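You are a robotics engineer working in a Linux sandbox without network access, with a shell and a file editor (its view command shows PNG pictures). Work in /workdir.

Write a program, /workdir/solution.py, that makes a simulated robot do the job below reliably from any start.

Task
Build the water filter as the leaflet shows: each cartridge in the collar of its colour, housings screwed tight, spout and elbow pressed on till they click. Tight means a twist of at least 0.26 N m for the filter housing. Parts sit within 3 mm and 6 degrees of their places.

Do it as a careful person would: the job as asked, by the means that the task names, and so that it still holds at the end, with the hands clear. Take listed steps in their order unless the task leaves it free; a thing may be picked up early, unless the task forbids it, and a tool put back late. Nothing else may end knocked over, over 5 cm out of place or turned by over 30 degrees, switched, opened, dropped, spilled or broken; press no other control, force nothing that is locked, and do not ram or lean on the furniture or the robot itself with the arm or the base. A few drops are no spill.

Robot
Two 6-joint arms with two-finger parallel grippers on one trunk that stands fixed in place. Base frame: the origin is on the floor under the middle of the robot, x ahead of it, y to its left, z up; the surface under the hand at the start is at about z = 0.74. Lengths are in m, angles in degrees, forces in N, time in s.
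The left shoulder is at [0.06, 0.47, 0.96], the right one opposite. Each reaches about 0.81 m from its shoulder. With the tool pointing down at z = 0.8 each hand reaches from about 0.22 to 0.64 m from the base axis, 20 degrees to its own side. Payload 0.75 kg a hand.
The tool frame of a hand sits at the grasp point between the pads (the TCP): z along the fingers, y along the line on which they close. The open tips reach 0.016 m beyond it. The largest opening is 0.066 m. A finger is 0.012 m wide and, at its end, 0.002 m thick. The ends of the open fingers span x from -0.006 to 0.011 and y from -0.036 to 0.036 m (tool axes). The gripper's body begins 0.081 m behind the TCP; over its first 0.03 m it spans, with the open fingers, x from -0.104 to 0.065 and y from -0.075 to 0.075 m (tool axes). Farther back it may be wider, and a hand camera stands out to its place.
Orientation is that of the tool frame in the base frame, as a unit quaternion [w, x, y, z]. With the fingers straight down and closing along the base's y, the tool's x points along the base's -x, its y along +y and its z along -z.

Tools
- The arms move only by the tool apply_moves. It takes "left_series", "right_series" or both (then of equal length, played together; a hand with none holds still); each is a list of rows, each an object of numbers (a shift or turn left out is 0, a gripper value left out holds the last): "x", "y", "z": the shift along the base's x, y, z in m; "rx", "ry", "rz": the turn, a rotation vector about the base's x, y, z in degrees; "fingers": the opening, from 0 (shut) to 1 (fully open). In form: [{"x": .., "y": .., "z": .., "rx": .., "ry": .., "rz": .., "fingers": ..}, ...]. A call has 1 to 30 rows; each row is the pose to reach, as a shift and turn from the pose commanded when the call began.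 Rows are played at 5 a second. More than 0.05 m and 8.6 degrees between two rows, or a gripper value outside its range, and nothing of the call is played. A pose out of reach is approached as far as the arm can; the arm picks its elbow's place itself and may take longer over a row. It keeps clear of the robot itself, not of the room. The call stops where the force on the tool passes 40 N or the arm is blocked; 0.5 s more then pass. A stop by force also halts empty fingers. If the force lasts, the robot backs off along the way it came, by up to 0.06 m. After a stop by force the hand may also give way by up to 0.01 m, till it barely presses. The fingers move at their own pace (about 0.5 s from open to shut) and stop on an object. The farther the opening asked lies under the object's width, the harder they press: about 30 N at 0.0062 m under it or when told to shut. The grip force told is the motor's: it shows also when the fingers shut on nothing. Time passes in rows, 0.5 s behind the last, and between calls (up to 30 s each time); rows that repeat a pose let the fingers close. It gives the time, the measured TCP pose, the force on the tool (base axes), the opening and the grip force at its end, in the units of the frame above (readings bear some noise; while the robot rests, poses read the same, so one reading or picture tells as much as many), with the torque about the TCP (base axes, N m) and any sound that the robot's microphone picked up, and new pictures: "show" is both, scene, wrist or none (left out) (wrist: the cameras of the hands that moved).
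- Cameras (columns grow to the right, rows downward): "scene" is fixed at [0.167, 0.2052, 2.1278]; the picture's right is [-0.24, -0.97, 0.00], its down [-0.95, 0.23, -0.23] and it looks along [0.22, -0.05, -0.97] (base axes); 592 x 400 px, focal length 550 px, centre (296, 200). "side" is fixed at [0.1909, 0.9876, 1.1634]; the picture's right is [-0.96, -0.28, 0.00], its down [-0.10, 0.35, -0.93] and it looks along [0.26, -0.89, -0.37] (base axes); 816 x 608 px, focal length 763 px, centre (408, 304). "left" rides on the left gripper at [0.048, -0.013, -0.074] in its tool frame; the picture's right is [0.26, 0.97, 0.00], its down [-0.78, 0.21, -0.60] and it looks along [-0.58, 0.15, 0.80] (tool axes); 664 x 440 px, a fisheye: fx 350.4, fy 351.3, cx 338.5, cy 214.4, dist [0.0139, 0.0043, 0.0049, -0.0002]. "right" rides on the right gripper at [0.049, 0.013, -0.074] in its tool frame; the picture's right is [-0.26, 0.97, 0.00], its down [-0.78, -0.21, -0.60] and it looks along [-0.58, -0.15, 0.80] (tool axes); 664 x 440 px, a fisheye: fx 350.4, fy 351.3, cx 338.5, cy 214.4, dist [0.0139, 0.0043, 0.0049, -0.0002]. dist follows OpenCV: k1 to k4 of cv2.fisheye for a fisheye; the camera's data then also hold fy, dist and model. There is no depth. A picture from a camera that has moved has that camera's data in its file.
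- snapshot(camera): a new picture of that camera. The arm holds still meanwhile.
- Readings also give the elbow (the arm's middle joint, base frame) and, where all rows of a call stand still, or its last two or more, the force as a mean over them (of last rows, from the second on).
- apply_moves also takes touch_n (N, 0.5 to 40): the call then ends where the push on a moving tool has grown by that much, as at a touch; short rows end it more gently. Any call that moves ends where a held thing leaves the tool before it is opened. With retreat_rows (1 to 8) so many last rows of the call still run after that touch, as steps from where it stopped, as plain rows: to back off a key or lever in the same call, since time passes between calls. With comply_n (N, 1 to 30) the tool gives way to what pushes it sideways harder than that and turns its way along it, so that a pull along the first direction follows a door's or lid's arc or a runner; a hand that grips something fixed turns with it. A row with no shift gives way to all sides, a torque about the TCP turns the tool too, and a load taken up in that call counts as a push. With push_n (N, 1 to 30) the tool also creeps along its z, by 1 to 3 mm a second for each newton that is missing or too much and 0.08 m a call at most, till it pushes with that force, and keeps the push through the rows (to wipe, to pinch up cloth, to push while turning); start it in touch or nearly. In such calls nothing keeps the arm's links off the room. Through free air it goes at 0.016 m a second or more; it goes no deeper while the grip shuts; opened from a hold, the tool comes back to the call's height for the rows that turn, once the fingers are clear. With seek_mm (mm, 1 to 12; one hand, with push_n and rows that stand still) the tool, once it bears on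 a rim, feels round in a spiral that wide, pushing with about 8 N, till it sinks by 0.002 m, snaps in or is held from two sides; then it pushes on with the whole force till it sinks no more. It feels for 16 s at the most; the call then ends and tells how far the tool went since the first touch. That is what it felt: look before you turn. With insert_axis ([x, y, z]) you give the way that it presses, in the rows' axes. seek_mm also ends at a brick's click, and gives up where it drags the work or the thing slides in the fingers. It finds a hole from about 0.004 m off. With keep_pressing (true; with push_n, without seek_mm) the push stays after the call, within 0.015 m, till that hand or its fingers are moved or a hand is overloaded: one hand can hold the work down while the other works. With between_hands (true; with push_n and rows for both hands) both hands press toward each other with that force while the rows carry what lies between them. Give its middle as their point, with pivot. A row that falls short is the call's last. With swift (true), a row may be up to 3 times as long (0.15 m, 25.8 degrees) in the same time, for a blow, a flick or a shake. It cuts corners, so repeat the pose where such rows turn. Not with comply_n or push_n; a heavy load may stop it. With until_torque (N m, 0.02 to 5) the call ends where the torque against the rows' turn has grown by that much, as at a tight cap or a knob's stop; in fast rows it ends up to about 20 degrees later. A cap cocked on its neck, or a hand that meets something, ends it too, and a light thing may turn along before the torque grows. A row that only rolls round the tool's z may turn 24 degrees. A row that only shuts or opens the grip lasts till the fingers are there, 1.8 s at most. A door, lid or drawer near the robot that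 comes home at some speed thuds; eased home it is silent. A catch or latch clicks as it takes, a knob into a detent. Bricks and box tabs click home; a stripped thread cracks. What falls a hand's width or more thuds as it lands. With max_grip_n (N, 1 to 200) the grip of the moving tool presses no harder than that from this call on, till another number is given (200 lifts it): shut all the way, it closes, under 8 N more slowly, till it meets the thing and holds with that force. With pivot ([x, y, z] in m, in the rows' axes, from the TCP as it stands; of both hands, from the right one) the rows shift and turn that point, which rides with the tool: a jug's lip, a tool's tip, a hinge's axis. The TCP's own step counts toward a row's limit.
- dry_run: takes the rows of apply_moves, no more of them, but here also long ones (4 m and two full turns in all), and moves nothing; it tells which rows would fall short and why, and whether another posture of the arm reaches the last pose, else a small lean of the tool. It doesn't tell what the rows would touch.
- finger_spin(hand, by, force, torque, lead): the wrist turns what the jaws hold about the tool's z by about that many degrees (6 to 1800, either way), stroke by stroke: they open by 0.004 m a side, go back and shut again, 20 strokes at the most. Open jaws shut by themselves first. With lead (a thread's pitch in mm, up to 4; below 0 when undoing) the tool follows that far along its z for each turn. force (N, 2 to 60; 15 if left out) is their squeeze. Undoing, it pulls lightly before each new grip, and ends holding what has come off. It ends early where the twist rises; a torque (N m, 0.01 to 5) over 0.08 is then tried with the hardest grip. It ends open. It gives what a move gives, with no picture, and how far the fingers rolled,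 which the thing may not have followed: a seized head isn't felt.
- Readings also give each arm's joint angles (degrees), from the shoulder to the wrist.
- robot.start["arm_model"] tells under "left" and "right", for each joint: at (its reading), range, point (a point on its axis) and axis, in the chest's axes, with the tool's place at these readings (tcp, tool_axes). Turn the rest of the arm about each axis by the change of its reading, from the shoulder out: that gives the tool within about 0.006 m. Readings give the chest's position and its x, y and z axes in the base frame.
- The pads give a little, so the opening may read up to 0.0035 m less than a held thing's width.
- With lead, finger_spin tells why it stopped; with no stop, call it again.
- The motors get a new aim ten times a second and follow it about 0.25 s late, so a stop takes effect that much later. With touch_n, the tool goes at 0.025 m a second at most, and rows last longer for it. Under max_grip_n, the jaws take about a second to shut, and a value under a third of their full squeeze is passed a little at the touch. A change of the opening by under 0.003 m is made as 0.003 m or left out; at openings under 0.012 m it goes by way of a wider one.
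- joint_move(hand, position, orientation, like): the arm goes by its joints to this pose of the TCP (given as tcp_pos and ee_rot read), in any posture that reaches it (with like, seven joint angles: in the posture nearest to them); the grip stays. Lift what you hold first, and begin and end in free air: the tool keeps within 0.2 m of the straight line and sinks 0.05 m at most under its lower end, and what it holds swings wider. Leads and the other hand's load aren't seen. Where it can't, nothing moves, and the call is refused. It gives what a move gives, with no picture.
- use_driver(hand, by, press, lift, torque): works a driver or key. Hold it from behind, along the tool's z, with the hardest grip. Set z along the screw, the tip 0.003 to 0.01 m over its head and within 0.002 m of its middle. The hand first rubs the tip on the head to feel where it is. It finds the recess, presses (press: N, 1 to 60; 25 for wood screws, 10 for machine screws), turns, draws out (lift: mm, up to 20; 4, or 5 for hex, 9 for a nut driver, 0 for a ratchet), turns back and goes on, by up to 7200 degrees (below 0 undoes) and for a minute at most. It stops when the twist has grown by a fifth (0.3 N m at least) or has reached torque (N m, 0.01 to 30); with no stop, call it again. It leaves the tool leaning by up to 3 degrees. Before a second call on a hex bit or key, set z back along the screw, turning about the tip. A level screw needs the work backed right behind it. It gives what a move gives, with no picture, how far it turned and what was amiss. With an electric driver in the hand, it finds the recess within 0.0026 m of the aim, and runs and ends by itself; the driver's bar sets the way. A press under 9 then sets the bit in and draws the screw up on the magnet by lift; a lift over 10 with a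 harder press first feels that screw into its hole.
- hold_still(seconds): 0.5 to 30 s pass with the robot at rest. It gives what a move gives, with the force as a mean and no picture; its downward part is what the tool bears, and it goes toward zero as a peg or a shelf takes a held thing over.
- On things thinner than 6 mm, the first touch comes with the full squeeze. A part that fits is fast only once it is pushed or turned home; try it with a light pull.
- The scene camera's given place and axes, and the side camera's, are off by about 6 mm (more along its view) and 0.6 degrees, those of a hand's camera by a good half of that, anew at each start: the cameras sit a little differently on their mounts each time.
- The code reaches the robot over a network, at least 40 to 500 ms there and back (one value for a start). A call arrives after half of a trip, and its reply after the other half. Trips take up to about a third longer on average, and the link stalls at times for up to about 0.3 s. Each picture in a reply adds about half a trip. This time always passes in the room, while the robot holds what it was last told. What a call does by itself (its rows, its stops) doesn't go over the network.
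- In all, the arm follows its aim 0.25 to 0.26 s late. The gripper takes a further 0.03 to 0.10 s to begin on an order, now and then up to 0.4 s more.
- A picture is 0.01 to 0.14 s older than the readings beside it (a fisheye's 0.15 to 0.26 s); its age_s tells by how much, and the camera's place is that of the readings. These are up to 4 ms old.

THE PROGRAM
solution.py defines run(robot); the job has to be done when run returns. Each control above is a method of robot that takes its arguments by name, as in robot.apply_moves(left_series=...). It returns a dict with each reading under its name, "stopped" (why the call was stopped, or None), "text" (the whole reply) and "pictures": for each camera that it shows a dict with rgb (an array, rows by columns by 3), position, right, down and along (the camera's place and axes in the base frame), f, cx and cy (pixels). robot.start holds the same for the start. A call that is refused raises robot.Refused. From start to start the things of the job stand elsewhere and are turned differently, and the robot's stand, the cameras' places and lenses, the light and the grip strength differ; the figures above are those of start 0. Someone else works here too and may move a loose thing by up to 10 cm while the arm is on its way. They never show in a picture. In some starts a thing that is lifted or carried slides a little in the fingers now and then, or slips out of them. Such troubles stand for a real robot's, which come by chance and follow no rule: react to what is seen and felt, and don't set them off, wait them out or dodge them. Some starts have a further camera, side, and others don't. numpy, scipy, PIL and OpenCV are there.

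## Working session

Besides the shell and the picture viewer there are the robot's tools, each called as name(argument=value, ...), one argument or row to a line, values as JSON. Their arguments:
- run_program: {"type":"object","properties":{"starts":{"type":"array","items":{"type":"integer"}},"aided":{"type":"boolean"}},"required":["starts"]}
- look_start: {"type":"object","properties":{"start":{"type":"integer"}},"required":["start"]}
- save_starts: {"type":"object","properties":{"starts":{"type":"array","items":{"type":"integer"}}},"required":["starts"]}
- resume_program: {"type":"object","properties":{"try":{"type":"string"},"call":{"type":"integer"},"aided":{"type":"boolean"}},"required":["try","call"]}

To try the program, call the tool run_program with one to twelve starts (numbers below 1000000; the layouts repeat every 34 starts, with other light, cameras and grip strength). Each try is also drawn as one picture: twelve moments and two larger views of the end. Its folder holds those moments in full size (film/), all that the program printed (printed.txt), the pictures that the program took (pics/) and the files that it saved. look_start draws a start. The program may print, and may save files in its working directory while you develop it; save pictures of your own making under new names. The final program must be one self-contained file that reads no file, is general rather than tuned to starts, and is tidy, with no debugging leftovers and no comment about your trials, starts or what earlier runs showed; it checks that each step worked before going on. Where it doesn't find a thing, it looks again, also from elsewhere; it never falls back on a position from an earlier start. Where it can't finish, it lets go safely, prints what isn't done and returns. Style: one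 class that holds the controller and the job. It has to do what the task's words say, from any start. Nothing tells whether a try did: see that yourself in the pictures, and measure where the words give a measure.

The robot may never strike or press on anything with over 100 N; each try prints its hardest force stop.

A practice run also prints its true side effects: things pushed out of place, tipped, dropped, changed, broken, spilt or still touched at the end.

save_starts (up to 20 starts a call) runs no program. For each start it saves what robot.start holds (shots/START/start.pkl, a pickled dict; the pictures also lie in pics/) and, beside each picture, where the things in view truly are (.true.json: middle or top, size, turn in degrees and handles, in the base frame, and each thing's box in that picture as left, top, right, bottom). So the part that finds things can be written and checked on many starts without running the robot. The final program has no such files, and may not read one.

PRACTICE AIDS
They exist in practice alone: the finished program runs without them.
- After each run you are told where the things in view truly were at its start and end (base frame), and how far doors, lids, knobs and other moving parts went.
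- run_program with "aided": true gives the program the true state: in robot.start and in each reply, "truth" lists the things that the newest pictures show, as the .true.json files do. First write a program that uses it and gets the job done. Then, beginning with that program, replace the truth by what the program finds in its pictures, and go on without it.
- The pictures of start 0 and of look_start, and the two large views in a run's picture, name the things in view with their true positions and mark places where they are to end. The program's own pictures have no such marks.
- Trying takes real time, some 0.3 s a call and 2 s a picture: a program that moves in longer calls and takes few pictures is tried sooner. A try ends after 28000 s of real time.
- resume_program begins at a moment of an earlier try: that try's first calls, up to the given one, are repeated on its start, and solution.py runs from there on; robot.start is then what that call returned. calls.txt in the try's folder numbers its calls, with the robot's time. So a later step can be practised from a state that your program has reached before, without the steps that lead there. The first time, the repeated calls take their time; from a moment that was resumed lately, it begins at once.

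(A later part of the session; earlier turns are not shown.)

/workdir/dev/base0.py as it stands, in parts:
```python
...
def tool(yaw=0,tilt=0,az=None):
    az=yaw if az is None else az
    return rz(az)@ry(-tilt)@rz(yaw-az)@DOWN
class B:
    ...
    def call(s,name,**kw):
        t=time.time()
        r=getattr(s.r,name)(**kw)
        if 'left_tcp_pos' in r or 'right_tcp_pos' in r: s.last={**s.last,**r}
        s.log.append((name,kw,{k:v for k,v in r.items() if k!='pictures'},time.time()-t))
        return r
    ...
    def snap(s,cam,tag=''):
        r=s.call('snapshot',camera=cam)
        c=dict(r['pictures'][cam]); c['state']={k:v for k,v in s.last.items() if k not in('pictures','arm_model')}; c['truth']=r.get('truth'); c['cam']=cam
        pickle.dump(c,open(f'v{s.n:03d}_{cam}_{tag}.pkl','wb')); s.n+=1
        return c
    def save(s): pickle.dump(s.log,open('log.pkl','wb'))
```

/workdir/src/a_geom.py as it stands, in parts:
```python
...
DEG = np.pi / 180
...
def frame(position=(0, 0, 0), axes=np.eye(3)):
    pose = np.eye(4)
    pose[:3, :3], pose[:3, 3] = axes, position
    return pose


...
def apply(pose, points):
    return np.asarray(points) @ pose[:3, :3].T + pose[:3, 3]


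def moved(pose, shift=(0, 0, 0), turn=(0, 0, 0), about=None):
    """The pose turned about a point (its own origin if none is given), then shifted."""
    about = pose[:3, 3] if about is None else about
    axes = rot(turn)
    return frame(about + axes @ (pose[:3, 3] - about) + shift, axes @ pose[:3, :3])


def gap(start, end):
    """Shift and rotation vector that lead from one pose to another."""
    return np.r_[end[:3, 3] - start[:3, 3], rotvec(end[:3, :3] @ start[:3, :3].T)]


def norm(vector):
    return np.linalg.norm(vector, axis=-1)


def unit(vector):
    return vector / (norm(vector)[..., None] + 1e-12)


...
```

View /workdir/dev/m1.png

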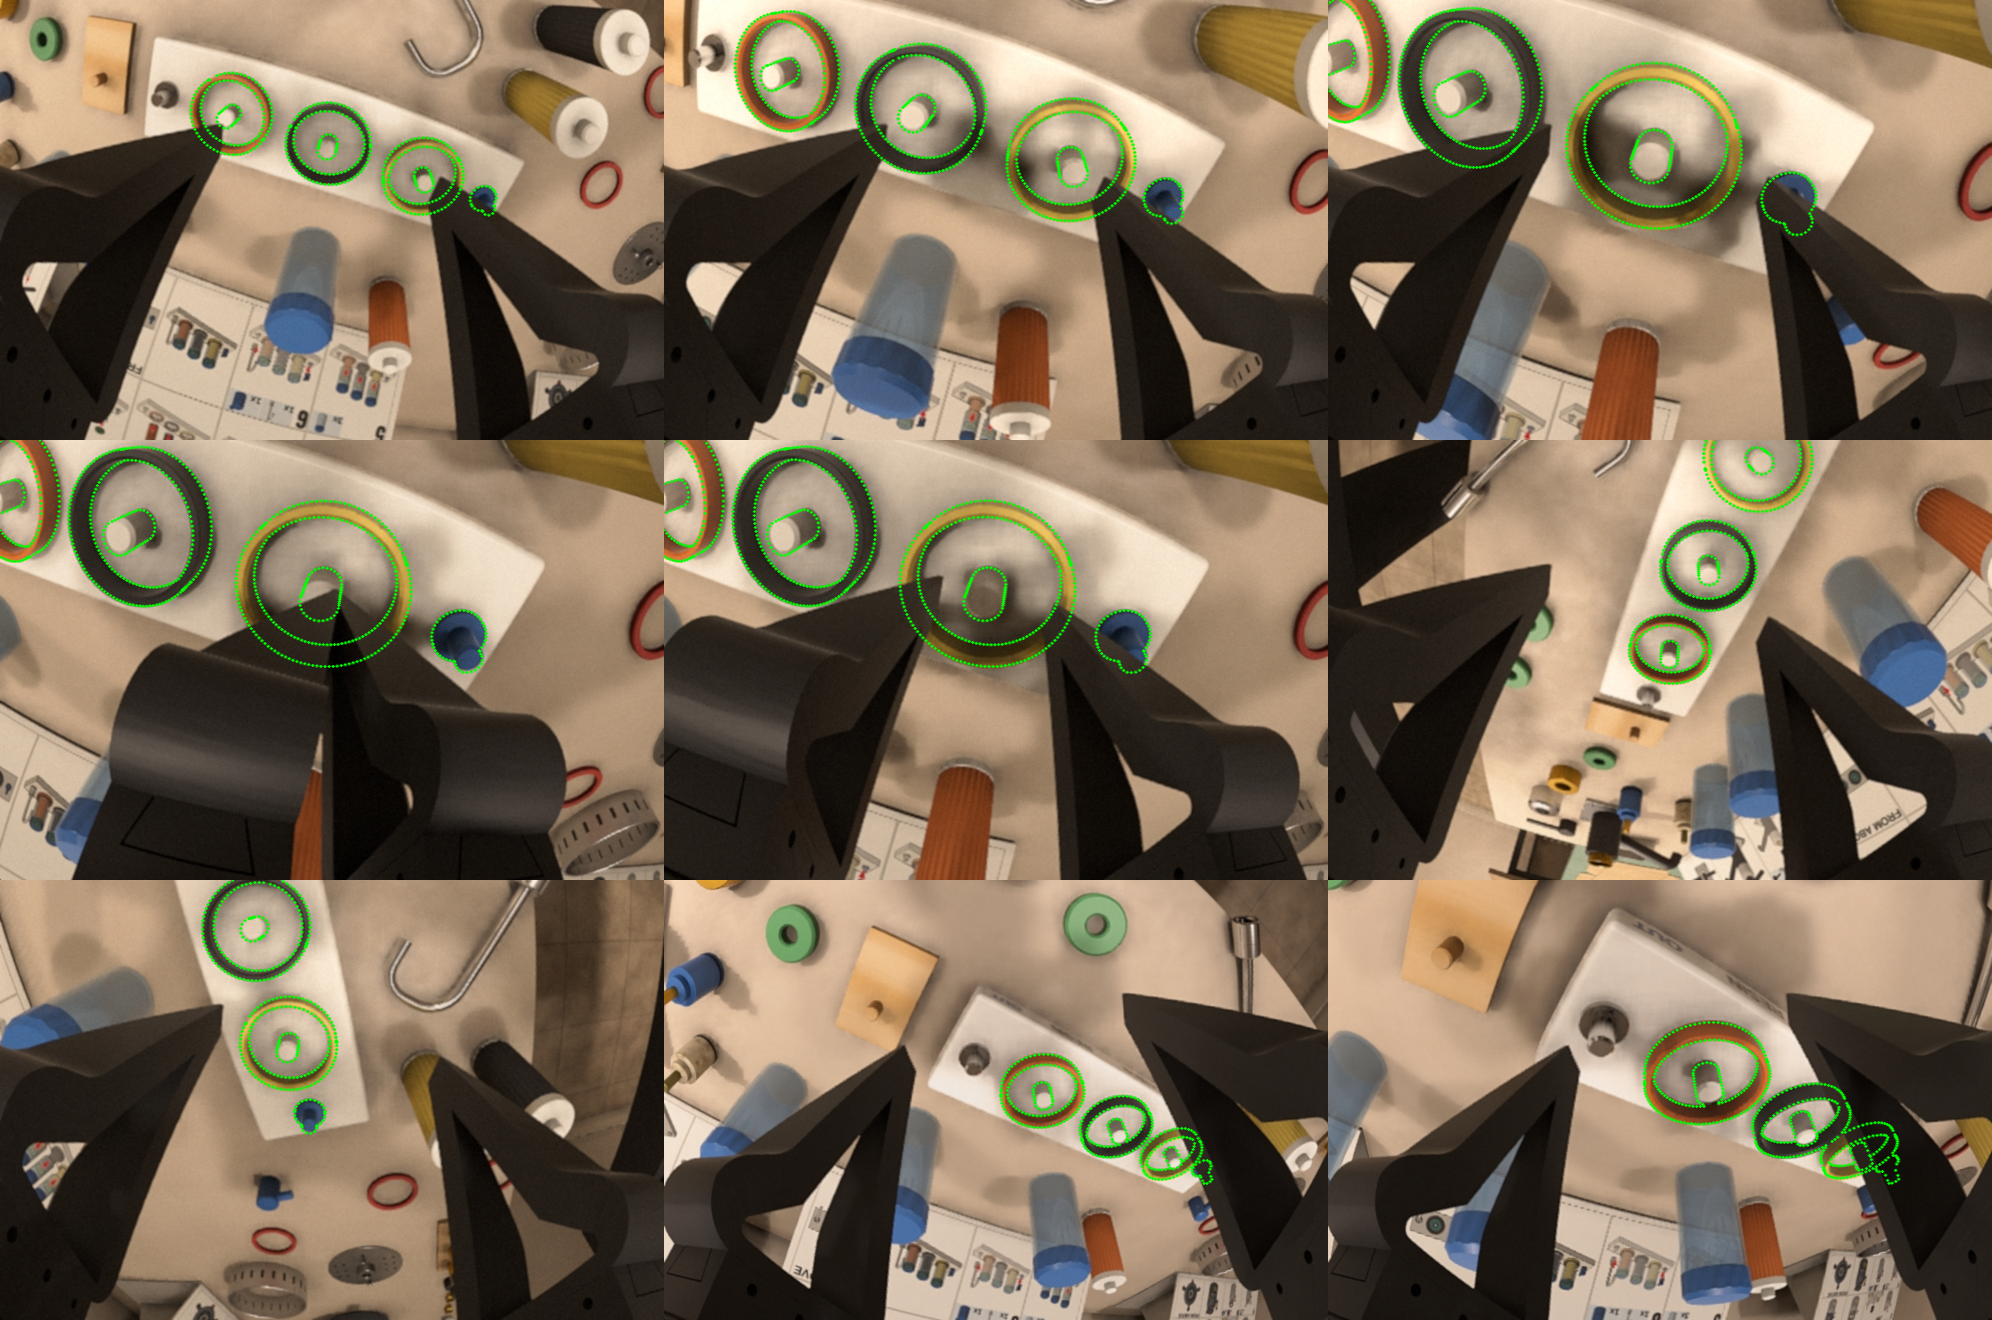

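```bash
cd /workdir; cat > dev/kin0.py <<'E'
class Chain:
    def __init__(s,start,h):
        m=start['arm_model'][h]; k=[0,1,3,4,5,6]; chest=np.array(start['chest position'])
        s.at=np.radians(m['at'])[k]; s.pt=np.array(m['point'])[k]+chest; s.ax=unit(np.array(m['axis'])[k]); s.rng=np.radians(m['range'])[k]
        s.tool=frame(np.array(m['tcp'])+chest,Rotation.from_matrix(np.array(m['tool_axes']).T).as_matrix())
    def fk(s,q,jac=False):
        T=np.eye(4); A=[];Pp=[]
        for i in range(6):
            A.append(T[:3,:3]@s.ax[i]); Pp.append(apply(T,s.pt[i]))
            T=T@moved(np.eye(4),turn=s.ax[i]*(q[i]-s.at[i]),about=s.pt[i])
        T=T@s.tool
        if jac: A=np.array(A); return T,np.vstack([np.cross(A,T[:3,3]-np.array(Pp)).T,A.T]),np.array(Pp)
        return T
    def ik(s,T,q):
        q=np.array(q,float)
        for _ in range(30):
            C,J,_p=s.fk(q,True); g=gap(C,T)
            if norm(g)<1e-7: break
            d=np.linalg.solve(J.T@J+1e-6*np.eye(6),J.T@g); q+=d*min(1,.3/abs(d).max())
        return q
def rd(r,h):
    q=r[h+'_ee_rot']; return frame(r[h+'_tcp_pos'],Rotation.from_quat(q[1:]+q[:1]).as_matrix())
def rq(r,h): return np.radians(r[h+'_joint angles'])[[0,1,3,4,5,6]]
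E
cat > dev/e2.py <<'E'
def run(robot):
    b=B(robot); H=('left','right'); ch={h:Chain(robot.start,h) for h in H}
    pickle.dump({k:v for k,v in robot.start.items() if k!='pictures'},open('start.pkl','wb'))
    for h in H: print(gap(ch[h].fk(rq(b.last,h)),rd(b.last,h)))
    cmd={h:ch[h].tool for h in H}
    def go(hold=0,**T):
        G={h:gap(cmd[h],T[h]) for h in T}; n=max(int(np.ceil(max(norm(g[:3])/.045,norm(g[3:])/DEG/8,1))) for g in G.values())
        r=b.call('apply_moves',**{h+'_series':[dict(zip(('x','y','z','rx','ry','rz'),map(float,g*[1,1,1,1/DEG,1/DEG,1/DEG]*k/n))) for k in list(range(1,n+1))+[n]*hold] for h,g in G.items()})
        cmd.update(T); b.log[-1][2]['cmd']=dict(cmd); return r
    try:
        B0=np.array([t for t in robot.start['truth'] if t['name']=='filter base'][0]['centre'])
        go(left=frame([.42,.3,.98],tool(-20)),right=frame([.42,-.2,.98],tool(20)))
        q0={h:ch[h].ik(cmd[h],rq(b.last,h)) for h in H}
        for a in [0,0,.5,1,1.5,2,2.5,3,3,3,2.5,2,1.5,1,.5,0,-.5,-1,-1.5,-2,-2,4,4,4,-2,-2,-2,0,0]:
            r=go(**{h:ch[h].fk(q0[h]+a*DEG*np.array([1,1,-1,1,1,1])) for h in H})
            print('%4.1f'%a,*[np.round((ch[h].ik(rd(r,h),q0[h])-q0[h])/DEG*[1,1,-1,1,1,1],2) for h in H],r['clock'])
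        r=b.call('hold_still',seconds=10); print(*[np.round((ch[h].ik(rd(r,h),q0[h])-q0[h])/DEG*[1,1,-1,1,1,1],2) for h in H])
        rng=np.random.default_rng(1)
        for h,sg in(('left',1),('right',-1)):
            o=H[(sg+1)//2]; go(**{o:frame([.3,-sg*.47,1.0],tool(0))})
            az=np.degrees(np.arctan2(B0[1]-sg*.47,B0[0]-.06))
            for k in range(22):
                for _ in range(1000):
                    yaw=az+140*np.sin(k/22*2*np.pi); R=tool(yaw,rng.uniform(0,45),az+rng.uniform(-50,50))
                    look=R@unit(np.array([-.3,0,.9])); z=rng.uniform(.9,1.0); cam=R@[.048,0,-.074]
                    if look[2]>-.6: continue
                    p=B0+[rng.uniform(-.02,.02),rng.uniform(-.06,.06),0]+look*(z+cam[2]-.77)/look[2]-cam
                    if norm(p-R[:,2]*.2-[.06,sg*.47,.96])<.585: break
                else: continue
                r=go(hold=2,**{h:frame(p,R)})
                print(h,k,r['stopped'],np.round((ch[h].ik(rd(r,h),rq(r,h))-ch[h].ik(cmd[h],rq(r,h)))/DEG,2),np.round((ch[h].ik(rd(r,h),rq(r,h))-rq(r,h))/DEG,2))
                b.snap(h)
            go(**{h:frame([.3,sg*.3,1.0],tool(0))})
        go(left=frame([.42,.3,.93],tool(-20)),right=frame([.42,-.2,.93],tool(20)))
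        for f in(1,.7,.4,.15,0):
            r=b.call('apply_moves',left_series=[dict(fingers=f)]*3,right_series=[dict(fingers=f)]*3); print(f,r['left_grip_width'],r['right_grip_width'],r['left_grip_force'])
            b.snap('left','fin'); b.snap('right','fin')
    finally:
        b.save()
E
cat src/a_geom.py dev/base0.py dev/kin0.py dev/e2.py > solution.py
```

```text
(no output)
```

run_program(
  starts=[2,7,10],
  aided=true,
)

```text
start 2: the program ran to its end; ended at 201 s after 139 calls; force stops 0; side effects: none; picture: runs/005_start2/film.png
truly, at the start (base frame, m): filter base middle [0.459, 0.104, 0.763], turned -88.0 degrees; housing seal middle [0.341, 0.406, 0.743], turned -105.0 degrees; sediment cartridge middle [0.568, 0.318, 0.795], turned 88.0 degrees; centring ring middle [0.343, 0.137, 0.746], turned -102.0 degrees; housing seal middle [0.324, 0.237, 0.743], turned -84.0 degrees; carbon cartridge middle [0.551, 0.399, 0.795], turned -113.0 degrees; centring ring middle [0.329, -0.042, 0.746], turned 153.0 degrees; housing seal middle [0.289, 0.325, 0.743], turned -88.0 degrees; resin cartridge middle [0.436, 0.317, 0.795], turned -106.0 degrees; centring ring middle [0.384, -0.214, 0.746], turned -116.0 degrees; filter housing middle [0.576, 0.214, 0.798], turned -114.0 degrees; filter housing middle [0.619, 0.019, 0.798], turned -121.0 degrees; filter housing middle [0.571, -0.21, 0.798], turned 109.0 degrees; inlet elbow middle [0.355, 0.314, 0.755], turned -53.0 degrees; swivel spout middle [0.381, -0.178, 0.752], turned 77.0 degrees; knurled clamp nut middle [0.393, -0.285, 0.753], turned -90.0 degrees
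truly, at the end (base frame, m): filter base middle [0.459, 0.104, 0.763], turned -88.0 degrees; housing seal middle [0.341, 0.406, 0.743], turned -105.0 degrees; sediment cartridge middle [0.568, 0.318, 0.795], turned 88.0 degrees; centring ring middle [0.343, 0.137, 0.746], turned -102.0 degrees; housing seal middle [0.324, 0.237, 0.743], turned -84.0 degrees; carbon cartridge middle [0.551, 0.399, 0.795], turned -113.0 degrees; centring ring middle [0.329, -0.042, 0.746], turned 153.0 degrees; housing seal middle [0.289, 0.325, 0.743], turned -88.0 degrees; resin cartridge middle [0.436, 0.317, 0.795], turned -106.0 degrees; centring ring middle [0.384, -0.214, 0.746], turned -116.0 degrees; filter housing middle [0.576, 0.214, 0.798], turned -114.0 degrees; filter housing middle [0.619, 0.019, 0.798], turned -121.0 degrees; filter housing middle [0.571, -0.21, 0.798], turned 109.0 degrees; inlet elbow middle [0.355, 0.314, 0.755], turned -53.0 degrees; swivel spout middle [0.381, -0.178, 0.752], turned 77.0 degrees; knurled clamp nut middle [0.393, -0.285, 0.753], turned -90.0 degrees
[ 0.47  1.69 -2.38 -3.18  3.37  3.4 ] [ 0.03  0.07 -0.09 -0.06  0.09  0.09]
left 18 None [ 0.48  0.89 -1.67 -0.91  3.25  0.95] [-0.01 -0.06  0.05 -0.   -0.02 -0.03]
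left 19 None [ 0.28  1.44 -2.14 -1.16  3.51  0.74] [ 0.03 -0.05 -0.01 -0.06  0.02  0.1 ]
left 20 None [-0.52  0.48 -0.85  1.42  2.66 -1.43] [-0.04  0.09 -0.06  0.01  0.02  0.04]
left 21 None [-0.29  1.39 -0.87  1.14  1.73 -1.12] [ 0.   -0.04  0.01 -0.   -0.04  0.01]
right 0 None [-0.6  -0.04  0.92  0.74 -0.02 -0.32] [-0.01 -0.06  0.04  0.03 -0.02 -0.05]
right 1 None [-0.35  1.51 -1.07  1.14  1.92 -0.89] [ 0.03 -0.    0.05 -0.02 -0.15 -0.02]
right 2 None [-0.78  0.19 -0.67  3.36  2.12 -3.74] [ 0.03 -0.    0.04  0.04  0.05  0.03]
right 3 None [-0.2  -0.03 -1.45  5.2   2.89 -5.36] [-0.03 -0.03  0.1   0.22 -0.13 -0.21]
right 4 None [-0.23  0.74 -1.3   1.19  3.26 -0.74] [-0.05  0.05 -0.03  0.08  0.01 -0.03]
right 5 None [-0.04  0.66 -2.28 -0.44  3.59  0.86] [-0.01 -0.02 -0.07 -0.02  0.06  0.11]
right 6 None [ 0.    2.09 -1.84 -2.51  3.23  2.54] [-0.07 -0.1   0.16  0.19 -0.12 -0.21]
right 7 None [-0.02  2.06 -3.48  0.32  4.14 -0.39] [ 0.02 -0.05  0.19 -0.01 -0.2   0.1 ]
right 8 None [-0.25  2.68 -2.83 -0.3   3.9   0.48] [ 0.05  0.05 -0.01 -0.09  0.03  0.07]
right 9 None [-0.67  1.7  -1.44  3.34  1.86 -3.72] [-0.04 -0.07 -0.03  0.07  0.02 -0.07]
right 10 None [-0.74 -0.76  1.11  1.82 -0.92 -2.51] [-0.06  0.01  0.07 -0.01 -0.05 -0.03]
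right 11 None [-0.34  1.06  0.1   1.25 -0.24 -1.7 ] [ 0.    0.    0.1   0.11 -0.14 -0.06]
right 12 None [ 0.03  1.11 -0.22  0.4   0.24 -0.81] [-0.01  0.02 -0.09 -0.06  0.14  0.13]
right 13 None [ 0.19 -0.44  1.68 -1.17 -0.57  0.61] [ 0.   -0.04  0.09 -0.02 -0.03  0.06]
right 14 None [ 0.59  0.1   0.75 -1.89  0.82  1.37] [-0.06 -0.04  0.04  0.02 -0.1  -0.08]
right 15 None [ 0.57  0.4  -0.11 -1.62  2.02  1.43] [-0.08 -0.01  0.12  0.14 -0.1  -0.1 ]
right 16 None [ 0.33  1.71 -0.66 -2.26  0.68  2.25] [ 0.01  0.02 -0.03  0.04 -0.    0.06]
right 17 None [ 0.34  1.5  -0.9  -3.68  1.25  3.46] [-0.02  0.01 -0.03 -0.01  0.02  0.01]
right 18 None [ 0.39 -0.3   0.86 -2.25  0.06  2.4 ] [-0.02  0.    0.03  0.05  0.05 -0.04]
right 19 None [ 0.15  1.3   1.05 -1.46 -0.44  1.57] [-0.02  0.01  0.02  0.02 -0.02  0.02]
right 20 None [ 0.11  0.06  0.52 -0.82  0.29  0.96] [-0.05  0.12 -0.18  0.09  0.23 -0.04]
right 21 None [ 0.03 -0.5   1.73  0.45 -1.24 -0.27] [-0.01 -0.02  0.1   0.1  -0.1  -0.09]
1 0.0659 0.0659 0.0
0.7 0.046 0.046 0.1
0.4 0.026 0.026 0.1
0.15 0.0101 0.0101 0.1
0 0.0 0.0 25.8

start 7: the program ran to its end; ended at 151 s after 139 calls; force stops 0; side effects: none; picture: runs/005_start7/film.png
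truly, at the start (base frame, m): filter base middle [0.453, 0.11, 0.763], turned -90.0 degrees; housing seal middle [0.342, 0.394, 0.743], turned 119.0 degrees; sediment cartridge middle [0.545, 0.329, 0.795], turned -124.0 degrees; centring ring middle [0.316, 0.103, 0.746], turned 125.0 degrees; housing seal middle [0.452, 0.348, 0.743], turned 74.0 degrees; carbon cartridge middle [0.582, 0.185, 0.795], turned 99.0 degrees; centring ring middle [0.312, -0.008, 0.746], turned -159.0 degrees; housing seal middle [0.345, 0.236, 0.743], turned 180.0 degrees; resin cartridge middle [0.626, 0.392, 0.795], turned 117.0 degrees; centring ring middle [0.317, -0.098, 0.746], turned 104.0 degrees; filter housing middle [0.582, 0.101, 0.798], turned 67.0 degrees; filter housing middle [0.611, 0.006, 0.798], turned 145.0 degrees; filter housing middle [0.667, -0.114, 0.798], turned -105.0 degrees; inlet elbow middle [0.306, 0.301, 0.755], turned 171.0 degrees; swivel spout middle [0.581, -0.078, 0.749], turned -157.0 degrees; spout holder middle [0.454, -0.119, 0.751], turned -104.0 degrees
truly, at the end (base frame, m): filter base middle [0.453, 0.11, 0.763], turned -90.0 degrees; housing seal middle [0.342, 0.394, 0.743], turned 119.0 degrees; sediment cartridge middle [0.545, 0.329, 0.795], turned -124.0 degrees; centring ring middle [0.316, 0.103, 0.746], turned 125.0 degrees; housing seal middle [0.452, 0.348, 0.743], turned 74.0 degrees; carbon cartridge middle [0.582, 0.185, 0.795], turned 99.0 degrees; centring ring middle [0.312, -0.008, 0.746], turned -159.0 degrees; housing seal middle [0.345, 0.236, 0.743], turned 180.0 degrees; resin cartridge middle [0.626, 0.392, 0.795], turned 117.0 degrees; centring ring middle [0.317, -0.098, 0.746], turned 104.0 degrees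; filter housing middle [0.582, 0.101, 0.798], turned 67.0 degrees; filter housing middle [0.611, 0.006, 0.798], turned 145.0 degrees; filter housing middle [0.667, -0.114, 0.798], turned -105.0 degrees; inlet elbow middle [0.306, 0.301, 0.755], turned 171.0 degrees; swivel spout middle [0.581, -0.078, 0.749], turned -157.0 degrees; knurled clamp nut middle [0.393, -0.285, 0.753], turned -90.0 degrees
 None [ 0.79  1.32 -1.59 -2.54  2.8   2.89] [-0.01 -0.04  0.18  0.05 -0.08 -0.07]
left 18 None [ 0.51  0.75 -1.71 -0.91  3.26  0.98] [ 0.03 -0.12  0.07 -0.03 -0.01 -0.04]
left 19 None [ 0.24  1.55 -2.05 -0.85  3.48  0.48] [-0.09 -0.02  0.02  0.24  0.09 -0.26]
left 20 None [-0.74  0.15 -0.44  1.63  2.62 -1.8 ] [-0.04 -0.    0.09  0.01 -0.01 -0.05]
left 21 None [-0.27  1.66 -1.22  0.85  1.89 -1.11] [-0.05 -0.08  0.15  0.01 -0.12 -0.01]
right 0 None [-0.45  0.04  0.62  1.07  0.64 -0.28] [ 0.02  0.01 -0.14 -0.1   0.18  0.06]
right 1 None [-0.17  1.53 -1.63  0.53  2.96 -0.06] [ 0.1  -0.03  0.04 -0.14 -0.04  0.2 ]
right 2 None [-0.58  0.04 -0.82  3.23  2.52 -3.02] [ 0.01 -0.01  0.05 -0.03 -0.01  0.03]
right 3 None [ 0.51 -0.39 -1.16  1.57  3.64 -1.31] [ 0.07 -0.   -0.09 -0.19  0.06  0.29]
right 4 None [-0.28  0.43 -1.09  0.99  3.43 -0.62] [ 0.04 -0.04  0.05 -0.03  0.    0.1 ]
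right 5 None [ 0.2   0.52 -2.07 -1.35  4.02  1.5 ] [ 0.12  0.01 -0.07 -0.16  0.03  0.23]
right 6 None [ 0.37  1.78 -1.61 -3.12  2.73  3.26] [ 0.02  0.05  0.09 -0.01 -0.06 -0.02]
right 7 None [ 0.18  1.77 -2.81  0.14  3.88 -0.52] [-0.02 -0.1   0.17 -0.02 -0.18 -0.07]
right 8 None [ 0.07  2.26 -2.39 -1.24  3.95  1.36] [ 0.05 -0.03  0.22  0.03 -0.16 -0.03]
right 9 None [-0.52  1.51 -1.44  3.3   2.19 -3.61] [-0.03  0.02 -0.01  0.06 -0.03 -0.08]
right 10 None [-0.48 -0.8   0.78  2.2  -0.28 -2.32] [ 0.03  0.03 -0.09  0.16  0.04  0.02]
right 11 None [-0.22  0.65  0.4   1.46 -0.1  -1.95] [-0.02  0.04  0.   -0.08 -0.03  0.13]
right 12 None [ 0.06  0.42  0.65  1.13 -0.06 -1.26] [-0.01  0.02  0.07  0.03  0.05 -0.13]
right 13 None [ 0.2  -0.59  1.82 -1.07 -0.56  0.91] [ 0.06  0.02 -0.08 -0.08  0.09  0.19]
right 14 None [ 0.56 -0.67  1.76 -1.91  0.26  1.16] [ 0.03 -0.01 -0.06 -0.05 -0.05  0.05]
right 15 None [ 0.86 -0.23  0.84 -2.52  0.85  2.2 ] [ 0.09  0.04  0.05 -0.18 -0.04  0.15]
right 16 None [ 0.46  1.22 -0.12 -2.29  0.43  2.29] [ 0.08 -0.02  0.07 -0.05 -0.11  0.07]
right 17 None [ 0.45  0.97 -0.32 -3.76  0.98  3.36] [-0.    0.02  0.01  0.04  0.03  0.01]
right 18 None [ 0.55 -0.77  1.75 -1.92 -0.79  2.05] [ 0.03  0.06 -0.1  -0.05  0.1   0.16]
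right 19 None [ 0.24  0.72  2.1  -0.96 -1.19  0.95] [ 0.05 -0.01 -0.06 -0.09  0.1   0.07]
right 20 None [-0.03 -0.96  2.16 -0.28 -1.13  0.57] [ 0.06  0.02 -0.01 -0.02 -0.04 -0.02]
right 21 None [-0.04 -0.54  1.79  0.9  -0.52 -0.27] [ 0.01  0.06 -0.09  0.06  0.13 -0.01]
1 0.066 0.066 0.1
0.7 0.046 0.046 0.1
0.4 0.026 0.026 0.1
0.15 0.01 0.01 0.1
0 0.0 0.0 22.3

start 10: the program ran to its end; ended at 150 s after 139 calls; force stops 0; side effects: none; picture: runs/005_start10/film.png
truly, at the start (base frame, m): filter base middle [0.453, 0.06, 0.763], turned -90.0 degrees; housing seal middle [0.328, 0.229, 0.743], turned -72.0 degrees; sediment cartridge middle [0.594, 0.191, 0.795], turned -180.0 degrees; centring ring middle [0.324, 0.079, 0.746], turned 162.0 degrees; housing seal middle [0.433, 0.37, 0.743], turned 79.0 degrees; carbon cartridge middle [0.314, 0.007, 0.795], turned 86.0 degrees; centring ring middle [0.362, -0.069, 0.746], turned 95.0 degrees; housing seal middle [0.597, 0.335, 0.743], turned 54.0 degrees; resin cartridge middle [0.306, 0.152, 0.795], turned -160.0 degrees; centring ring middle [0.293, -0.102, 0.746], turned -97.0 degrees; filter housing middle [0.59, 0.081, 0.798], turned -42.0 degrees; filter housing middle [0.591, -0.028, 0.798], turned 3.0 degrees; filter housing middle [0.577, -0.151, 0.798], turned 140.0 degrees; inlet elbow middle [0.343, 0.361, 0.755], turned -150.0 degrees; swivel spout middle [0.372, -0.211, 0.753], turned 92.0 degrees; spout holder middle [0.424, -0.195, 0.751], turned -112.0 degrees
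truly, at the end (base frame, m): filter base middle [0.453, 0.06, 0.763], turned -90.0 degrees; housing seal middle [0.328, 0.229, 0.743], turned -72.0 degrees; sediment cartridge middle [0.594, 0.191, 0.795], turned -180.0 degrees; centring ring middle [0.324, 0.079, 0.746], turned 162.0 degrees; housing seal middle [0.433, 0.37, 0.743], turned 79.0 degrees; carbon cartridge middle [0.314, 0.007, 0.795], turned 86.0 degrees; centring ring middle [0.362, -0.069, 0.746], turned 95.0 degrees; housing seal middle [0.597, 0.335, 0.743], turned 54.0 degrees; resin cartridge middle [0.306, 0.152, 0.795], turned -160.0 degrees; centring ring middle [0.293, -0.102, 0.746], turned -97.0 degrees; filter housing middle [0.59, 0.081, 0.798], turned -42.0 degrees; filter housing middle [0.591, -0.028, 0.798], turned 3.0 degrees; filter housing middle [0.577, -0.151, 0.798], turned 140.0 degrees; inlet elbow middle [0.343, 0.361, 0.755], turned -150.0 degrees; swivel spout middle [0.372, -0.211, 0.753], turned 92.0 degrees; spout holder middle [0.424, -0.195, 0.751], turned -112.0 degrees
[ 0.42  1.05 -1.86 -0.68  3.26  0.83] [-0.04 -0.08  0.04  0.   -0.    0.1 ]
left 18 None [ 0.54  1.9  -2.59 -1.59  3.92  1.4 ] [-0.08  0.04 -0.02 -0.01  0.1  -0.06]
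left 19 None [-0.16  1.35 -2.55  0.61  3.86 -1.02] [-0.02 -0.17  0.2  -0.03 -0.15 -0.02]
left 20 None [-0.28  2.65 -2.8   0.55  3.25 -0.46] [-0.05 -0.07  0.06  0.01 -0.11 -0.13]
left 21 None [-0.67  1.56 -0.66  1.46  1.75 -1.22] [-0.01 -0.04  0.02  0.07  0.03 -0.06]
right 0 None [-0.76 -0.    0.92  1.33  0.29 -0.95] [ 0.05 -0.04 -0.03 -0.12  0.02  0.26]
right 1 None [-0.64  0.18 -0.19  1.88  1.29 -0.97] [-0.    0.11 -0.21  0.04  0.22 -0.01]
right 2 None [-0.34  1.99 -2.32 -0.06  3.32  0.25] [ 0.03 -0.01 -0.02  0.01 -0.07  0.04]
right 3 None [-0.28  0.2  -1.68  2.43  2.86 -2.63] [ 0.08 -0.01  0.   -0.02 -0.    0.11]
right 4 None [ 0.2   0.07 -2.21  4.16  4.17 -4.17] [ 0.08  0.01 -0.04 -0.05  0.14  0.03]
right 5 None [-0.17  2.39 -3.81  1.55  4.06 -1.63] [-0.01 -0.06  0.05  0.08 -0.01  0.08]
right 6 None [ 0.1   2.22 -1.99  0.69  3.27 -0.47] [-0.02  0.02 -0.11  0.1   0.13 -0.05]
right 7 None [ 0.04  0.89 -2.15  0.15  3.57 -0.06] [-0.03 -0.03 -0.03  0.11 -0.01 -0.08]
right 8 None [-0.01  1.87 -1.8  -1.41  2.79  1.5 ] [ 0.01  0.02  0.03 -0.01 -0.08  0.08]
right 9 None [-0.48  0.87 -1.02  1.6   2.44 -1.62] [ 0.01  0.13 -0.21  0.01  0.08  0.  ]
right 10 None [-0.78  1.6  -1.08  1.9   1.34 -1.86] [-0.01  0.02 -0.08  0.02  0.04 -0.03]
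right 11 None [-0.21  0.92 -0.42  1.35  0.88 -1.38] [ 0.07 -0.03 -0.08 -0.13  0.14  0.06]
right 12 None [-0.08 -0.71  2.11 -0.16 -1.16 -0.12] [-0.    0.02 -0.04  0.02  0.09  0.07]
right 13 None [ 0.68  1.03 -0.15 -1.11  0.67  0.88] [ 0.08  0.01 -0.04 -0.12  0.06  0.03]
right 14 None [ 0.82  1.25 -0.9  -2.71  0.18  2.66] [-0.04  0.01 -0.07 -0.02  0.04  0.04]
right 15 None [ 0.42  1.32 -1.79 -0.77  2.19 -0.67] [-0.04  0.02  0.04  0.01  0.03 -0.03]
right 16 None [ 0.4   2.33 -3.22 -1.33  2.92 -0.3 ] [ 0.01  0.08 -0.16 -0.01  0.14  0.1 ]
right 17 None [ 0.56  2.19 -2.09 -2.8   1.66  2.86] [ 0.06  0.11 -0.16 -0.08  0.12  0.02]
right 18 None [ 0.32  1.23 -1.57  0.93  2.53 -1.19] [ 0.07  0.07 -0.11 -0.05  0.13  0.03]
right 19 None [ 0.44 -0.53  1.33 -1.42 -0.62  1.36] [-0.   -0.02 -0.05  0.02 -0.03  0.09]
right 20 None [ 0.25  1.57 -0.51 -0.69  0.    0.66] [ 0.07  0.02  0.03 -0.01 -0.11  0.06]
right 21 None [ 0.11  1.32  0.38  0.32 -0.1  -0.05] [ 0.    0.02 -0.09  0.12  0.06 -0.09]
1 0.0659 0.0659 0.1
0.7 0.0459 0.0459 0.0
0.4 0.0259 0.0259 0.0
0.15 0.01 0.01 0.1
0 0.0 0.0 22.2
```

```bash
cd /workdir; ls runs; cut -c1-200 runs/*_start2/printed.txt
```

```text
003_start3
004_start0
005_start10
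005_start2
005_start7
[-0.0006 -0.0001 -0.      0.0016 -0.0001 -0.0014]
[ 0.0001 -0.0002 -0.0002 -0.0002  0.0009  0.0014]
 0.0 [-0.24  0.58  0.45  0.81  0.61  0.11] [-0.1  -0.33 -0.59  0.57  0.09 -0.22] 3.0
 0.0 [-0.26  0.63  0.51  0.84  0.73  0.08] [-0.09 -0.3  -0.54  0.57  0.12 -0.22] 4.1
 0.5 [-0.21  0.56  0.4   1.18  0.6  -0.17] [-0.05  0.13 -0.2   0.88  0.39 -0.22] 5.3
 1.0 [0.32 0.61 0.49 1.72 1.2  0.37] [0.56 0.65 0.38 1.21 1.04 0.24] 6.4
 1.5 [0.72 0.82 0.79 2.3  1.59 0.54] [1.18 0.92 0.45 1.55 1.18 1.37] 7.6
 2.0 [1.3  1.44 1.56 2.66 2.45 1.06] [1.58 1.5  1.   2.2  1.58 1.69] 8.8
 2.5 [1.82 1.77 1.78 3.15 2.65 1.6 ] [2.17 1.9  1.52 2.49 2.18 2.14] 9.9
 3.0 [2.28 2.48 2.57 3.67 3.53 2.09] [2.5  2.51 2.02 3.26 2.69 2.36] 11.1
 3.0 [2.3  2.53 2.65 3.67 3.55 2.12] [2.55 2.54 2.08 3.26 2.72 2.41] 12.2
 3.0 [2.32 2.48 2.63 3.64 3.47 2.02] [2.55 2.48 2.03 3.26 2.73 2.41] 13.3
 2.5 [2.35 2.56 2.76 3.64 3.51 2.07] [2.55 2.67 2.39 3.05 2.75 2.46] 14.6
 2.0 [1.79 2.53 2.61 3.19 2.84 1.68] [2.01 2.53 2.19 2.69 2.12 1.95] 15.6
 1.5 [1.33 2.32 2.19 2.62 2.45 1.21] [1.72 2.56 1.93 1.95 1.71 1.63] 16.8
 1.0 [0.93 1.55 1.3  2.09 1.43 0.78] [1.08 2.03 1.2  1.5  0.98 1.04] 17.9
 0.5 [0.49 1.4  1.27 1.64 1.32 0.44] [0.66 1.53 0.83 0.96 0.62 0.82] 19.0
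 0.0 [-0.24  0.84  0.82  1.27  1.07 -0.21] [ 0.11  1.02  0.27  0.52  0.02 -0.12] 20.2
-0.5 [-0.69  0.39  0.41  0.63  0.57 -1.11] [-0.45  0.52 -0.18  0.15 -0.39 -0.51] 21.3
-1.0 [-1.15 -0.28 -0.29  0.28 -0.31 -1.49] [-1.04 -0.04 -0.88 -0.15 -1.15 -1.05] 22.5
-1.5 [-1.58 -0.87 -0.83 -0.42 -0.68 -1.76] [-1.43 -0.33 -0.95 -0.77 -1.15 -1.69] 23.6
-2.0 [-2.19 -1.26 -1.36 -0.75 -1.23 -2.4 ] [-1.98 -0.86 -1.66 -1.11 -1.81 -2.19] 24.7
-2.0 [-2.17 -1.35 -1.46 -0.89 -1.32 -2.47] [-2.   -0.9  -1.72 -1.11 -1.83 -2.2 ] 25.8
 4.0 [3.46 3.41 3.48 4.59 4.13 3.11] [3.82 3.38 2.86 4.27 3.5  3.58] 27.3
 4.0 [3.45 3.53 3.6  4.74 4.19 3.32] [3.83 3.42 2.94 4.27 3.54 3.59] 28.4
 4.0 [3.42 3.45 3.52 4.81 4.04 3.27] [3.85 3.46 3.02 4.27 3.58 3.61] 29.6
-2.0 [-2.4  -1.31 -1.31 -0.52 -1.18 -2.31] [-2.03 -0.8  -1.35 -1.17 -1.65 -1.76] 30.9
-2.0 [-2.41 -1.33 -1.36 -0.86 -1.13 -2.72] [-2.05 -0.86 -1.47 -1.16 -1.72 -1.89] 32.1
-2.0 [-2.4  -1.35 -1.39 -0.86 -1.14 -2.71] [-2.06 -0.89 -1.52 -1.16 -1.73 -1.89] 33.2
 0.0 [-0.5  -0.72 -0.67  0.54  0.27 -0.77] [-0.35 -0.5  -0.81  0.41 -0.26 -0.45] 34.4
 0.0 [-0.5  -0.54 -0.42  0.57  0.45 -0.66] [-0.3  -0.28 -0.52  0.36 -0.04 -0.28] 35.6
[-0.54 -0.48 -0.19  0.77  0.45 -0.85] [-0.21 -0.22 -0.35  0.36 -0.19 -0.19]
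left 0 None [-0.42 -0.88  1.33  1.3  -0.32 -1.44] [-0.04  0.02  0.01 -0.01 -0.02  0.12]
left 1 None [-0.22 -0.66  1.41 -0.34 -0.59 -0.07] [ 0.03  0.03 -0.04 -0.07  0.15  0.05]
left 2 None [ 0.6   0.27 -0.11 -0.67  0.7   0.35] [-0.02  0.03 -0.01  0.14  0.08 -0.14]
left 3 None [ 0.71 -0.43  0.7  -1.5   0.19  1.32] [-0.04  0.03  0.02  0.07  0.04  0.01]
left 4 None [ 1.06  0.24 -0.39 -3.47 -0.02  3.92] [ 0.   -0.05  0.03  0.05 -0.12  0.02]
left 5 None [ 0.78  0.31 -0.64 -4.04  2.22  4.19] [-0.01 -0.04  0.01 -0.01 -0.07 -0.07]
left 6 None [ 0.68 -0.18  0.11 -1.89  0.77  1.77] [ 0.02 -0.08  0.06  0.05  0.01  0.01]
left 7 None [ 0.8   0.57 -0.32 -2.   -0.1   2.54] [-0.03  0.07 -0.12  0.02  0.06 -0.02]
left 8 None [ 0.39 -0.17 -0.16 -0.98  1.39  0.32] [ 0.05  0.    0.07 -0.06  0.01  0.14]
left 9 None [ 0.78  0.2  -0.11 -1.08  0.35  1.38] [ 0.06 -0.01 -0.05  0.01  0.02  0.01]
left 10 None [-0.04 -0.85  1.21 -0.25 -0.16  0.71] [ 0.05  0.01  0.02 -0.08  0.04  0.11]
left 11 None [-0.14 -0.26  0.52  0.69  0.21 -0.14] [ 0.03 -0.04  0.04 -0.02 -0.02 -0.01]
left 12 None [-0.47  1.54 -1.73  1.1   2.41 -0.36] [-0.04 -0.02  0.04  0.03 -0.04 -0.09]
left 13 None [-0.07  2.06 -2.38  0.88  3.44 -0.25] [ 0.02 -0.04 -0.01 -0.01  0.01 -0.02]
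left 14 None [-0.21  1.56 -2.45  0.33  3.52  0.33] [ 0.08  0.08 -0.23 -0.05  0.16  0.05]
left 15 None [ 0.58  1.53 -2.23 -2.53  2.96  2.68] [ 0.05 -0.05  0.04 -0.06 -0.03  0.02]
left 16 None [ 0.26  2.09 -3.74 -0.22  4.42 -0.09] [ 0.06 -0.04  0.03 -0.03 -0.08 -0.02]
left 17 None [ 0.47  1.69 -2.38 -3.18  3.37  3.4 ] [ 0.03  0.07 -0.09 -0.06  0.09  0.09]
left 18 None [ 0.48  0.89 -1.67 -0.91  3.25  0.95] [-0.01 -0.06  0.05 -0.   -0.02 -0.03]
left 19 None [ 0.28  1.44 -2.14 -1.16  3.51  0.74] [ 0.03 -0.05 -0.01 -0.06  0.02  0.1 ]
left 20 None [-0.52  0.48 -0.85  1.42  2.66 -1.43] [-0.04  0.09 -0.06  0.01  0.02  0.04]
left 21 None [-0.29  1.39 -0.87  1.14  1.73 -1.12] [ 0.   -0.04  0.01 -0.   -0.04  0.01]
right 0 None [-0.6  -0.04  0.92  0.74 -0.02 -0.32] [-0.01 -0.06  0.04  0.03 -0.02 -0.05]
right 1 None [-0.35  1.51 -1.07  1.14  1.92 -0.89] [ 0.03 -0.    0.05 -0.02 -0.15 -0.02]
right 2 None [-0.78  0.19 -0.67  3.36  2.12 -3.74] [ 0.03 -0.    0.04  0.04  0.05  0.03]
right 3 None [-0.2  -0.03 -1.45  5.2   2.89 -5.36] [-0.03 -0.03  0.1   0.22 -0.13 -0.21]
right 4 None [-0.23  0.74 -1.3   1.19  3.26 -0.74] [-0.05  0.05 -0.03  0.08  0.01 -0.03]
right 5 None [-0.04  0.66 -2.28 -0.44  3.59  0.86] [-0.01 -0.02 -0.07 -0.02  0.06  0.11]
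right 6 None [ 0.    2.09 -1.84 -2.51  3.23  2.54] [-0.07 -0.1   0.16  0.19 -0.12 -0.21]
right 7 None [-0.02  2.06 -3.48  0.32  4.14 -0.39] [ 0.02 -0.05  0.19 -0.01 -0.2   0.1 ]
right 8 None [-0.25  2.68 -2.83 -0.3   3.9   0.48] [ 0.05  0.05 -0.01 -0.09  0.03  0.07]
right 9 None [-0.67  1.7  -1.44  3.34  1.86 -3.72] [-0.04 -0.07 -0.03  0.07  0.02 -0.07]
right 10 None [-0.74 -0.76  1.11  1.82 -0.92 -2.51] [-0.06  0.01  0.07 -0.01 -0.05 -0.03]
right 11 None [-0.34  1.06  0.1   1.25 -0.24 -1.7 ] [ 0.    0.    0.1   0.11 -0.14 -0.06]
right 12 None [ 0.03  1.11 -0.22  0.4   0.24 -0.81] [-0.01  0.02 -0.09 -0.06  0.14  0.13]
right 13 None [ 0.19 -0.44  1.68 -1.17 -0.57  0.61] [ 0.   -0.04  0.09 -0.02 -0.03  0.06]
right 14 None [ 0.59  0.1   0.75 -1.89  0.82  1.37] [-0.06 -0.04  0.04  0.02 -0.1  -0.08]
right 15 None [ 0.57  0.4  -0.11 -1.62  2.02  1.43] [-0.08 -0.01  0.12  0.14 -0.1  -0.1 ]
right 16 None [ 0.33  1.71 -0.66 -2.26  0.68  2.25] [ 0.01  0.02 -0.03  0.04 -0.    0.06]
right 17 None [ 0.34  1.5  -0.9  -3.68  1.25  3.46] [-0.02  0.01 -0.03 -0.01  0.02  0.01]
right 18 None [ 0.39 -0.3   0.86 -2.25  0.06  2.4 ] [-0.02  0.    0.03  0.05  0.05 -0.04]
right 19 None [ 0.15  1.3   1.05 -1.46 -0.44  1.57] [-0.02  0.01  0.02  0.02 -0.02  0.02]
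right 20 None [ 0.11  0.06  0.52 -0.82  0.29  0.96] [-0.05  0.12 -0.18  0.09  0.23 -0.04]
right 21 None [ 0.03 -0.5   1.73  0.45 -1.24 -0.27] [-0.01 -0.02  0.1   0.1  -0.1  -0.09]
1 0.0659 0.0659 0.0
0.7 0.046 0.046 0.1
0.4 0.026 0.026 0.1
0.15 0.0101 0.0101 0.1
0 0.0 0.0 25.8
```

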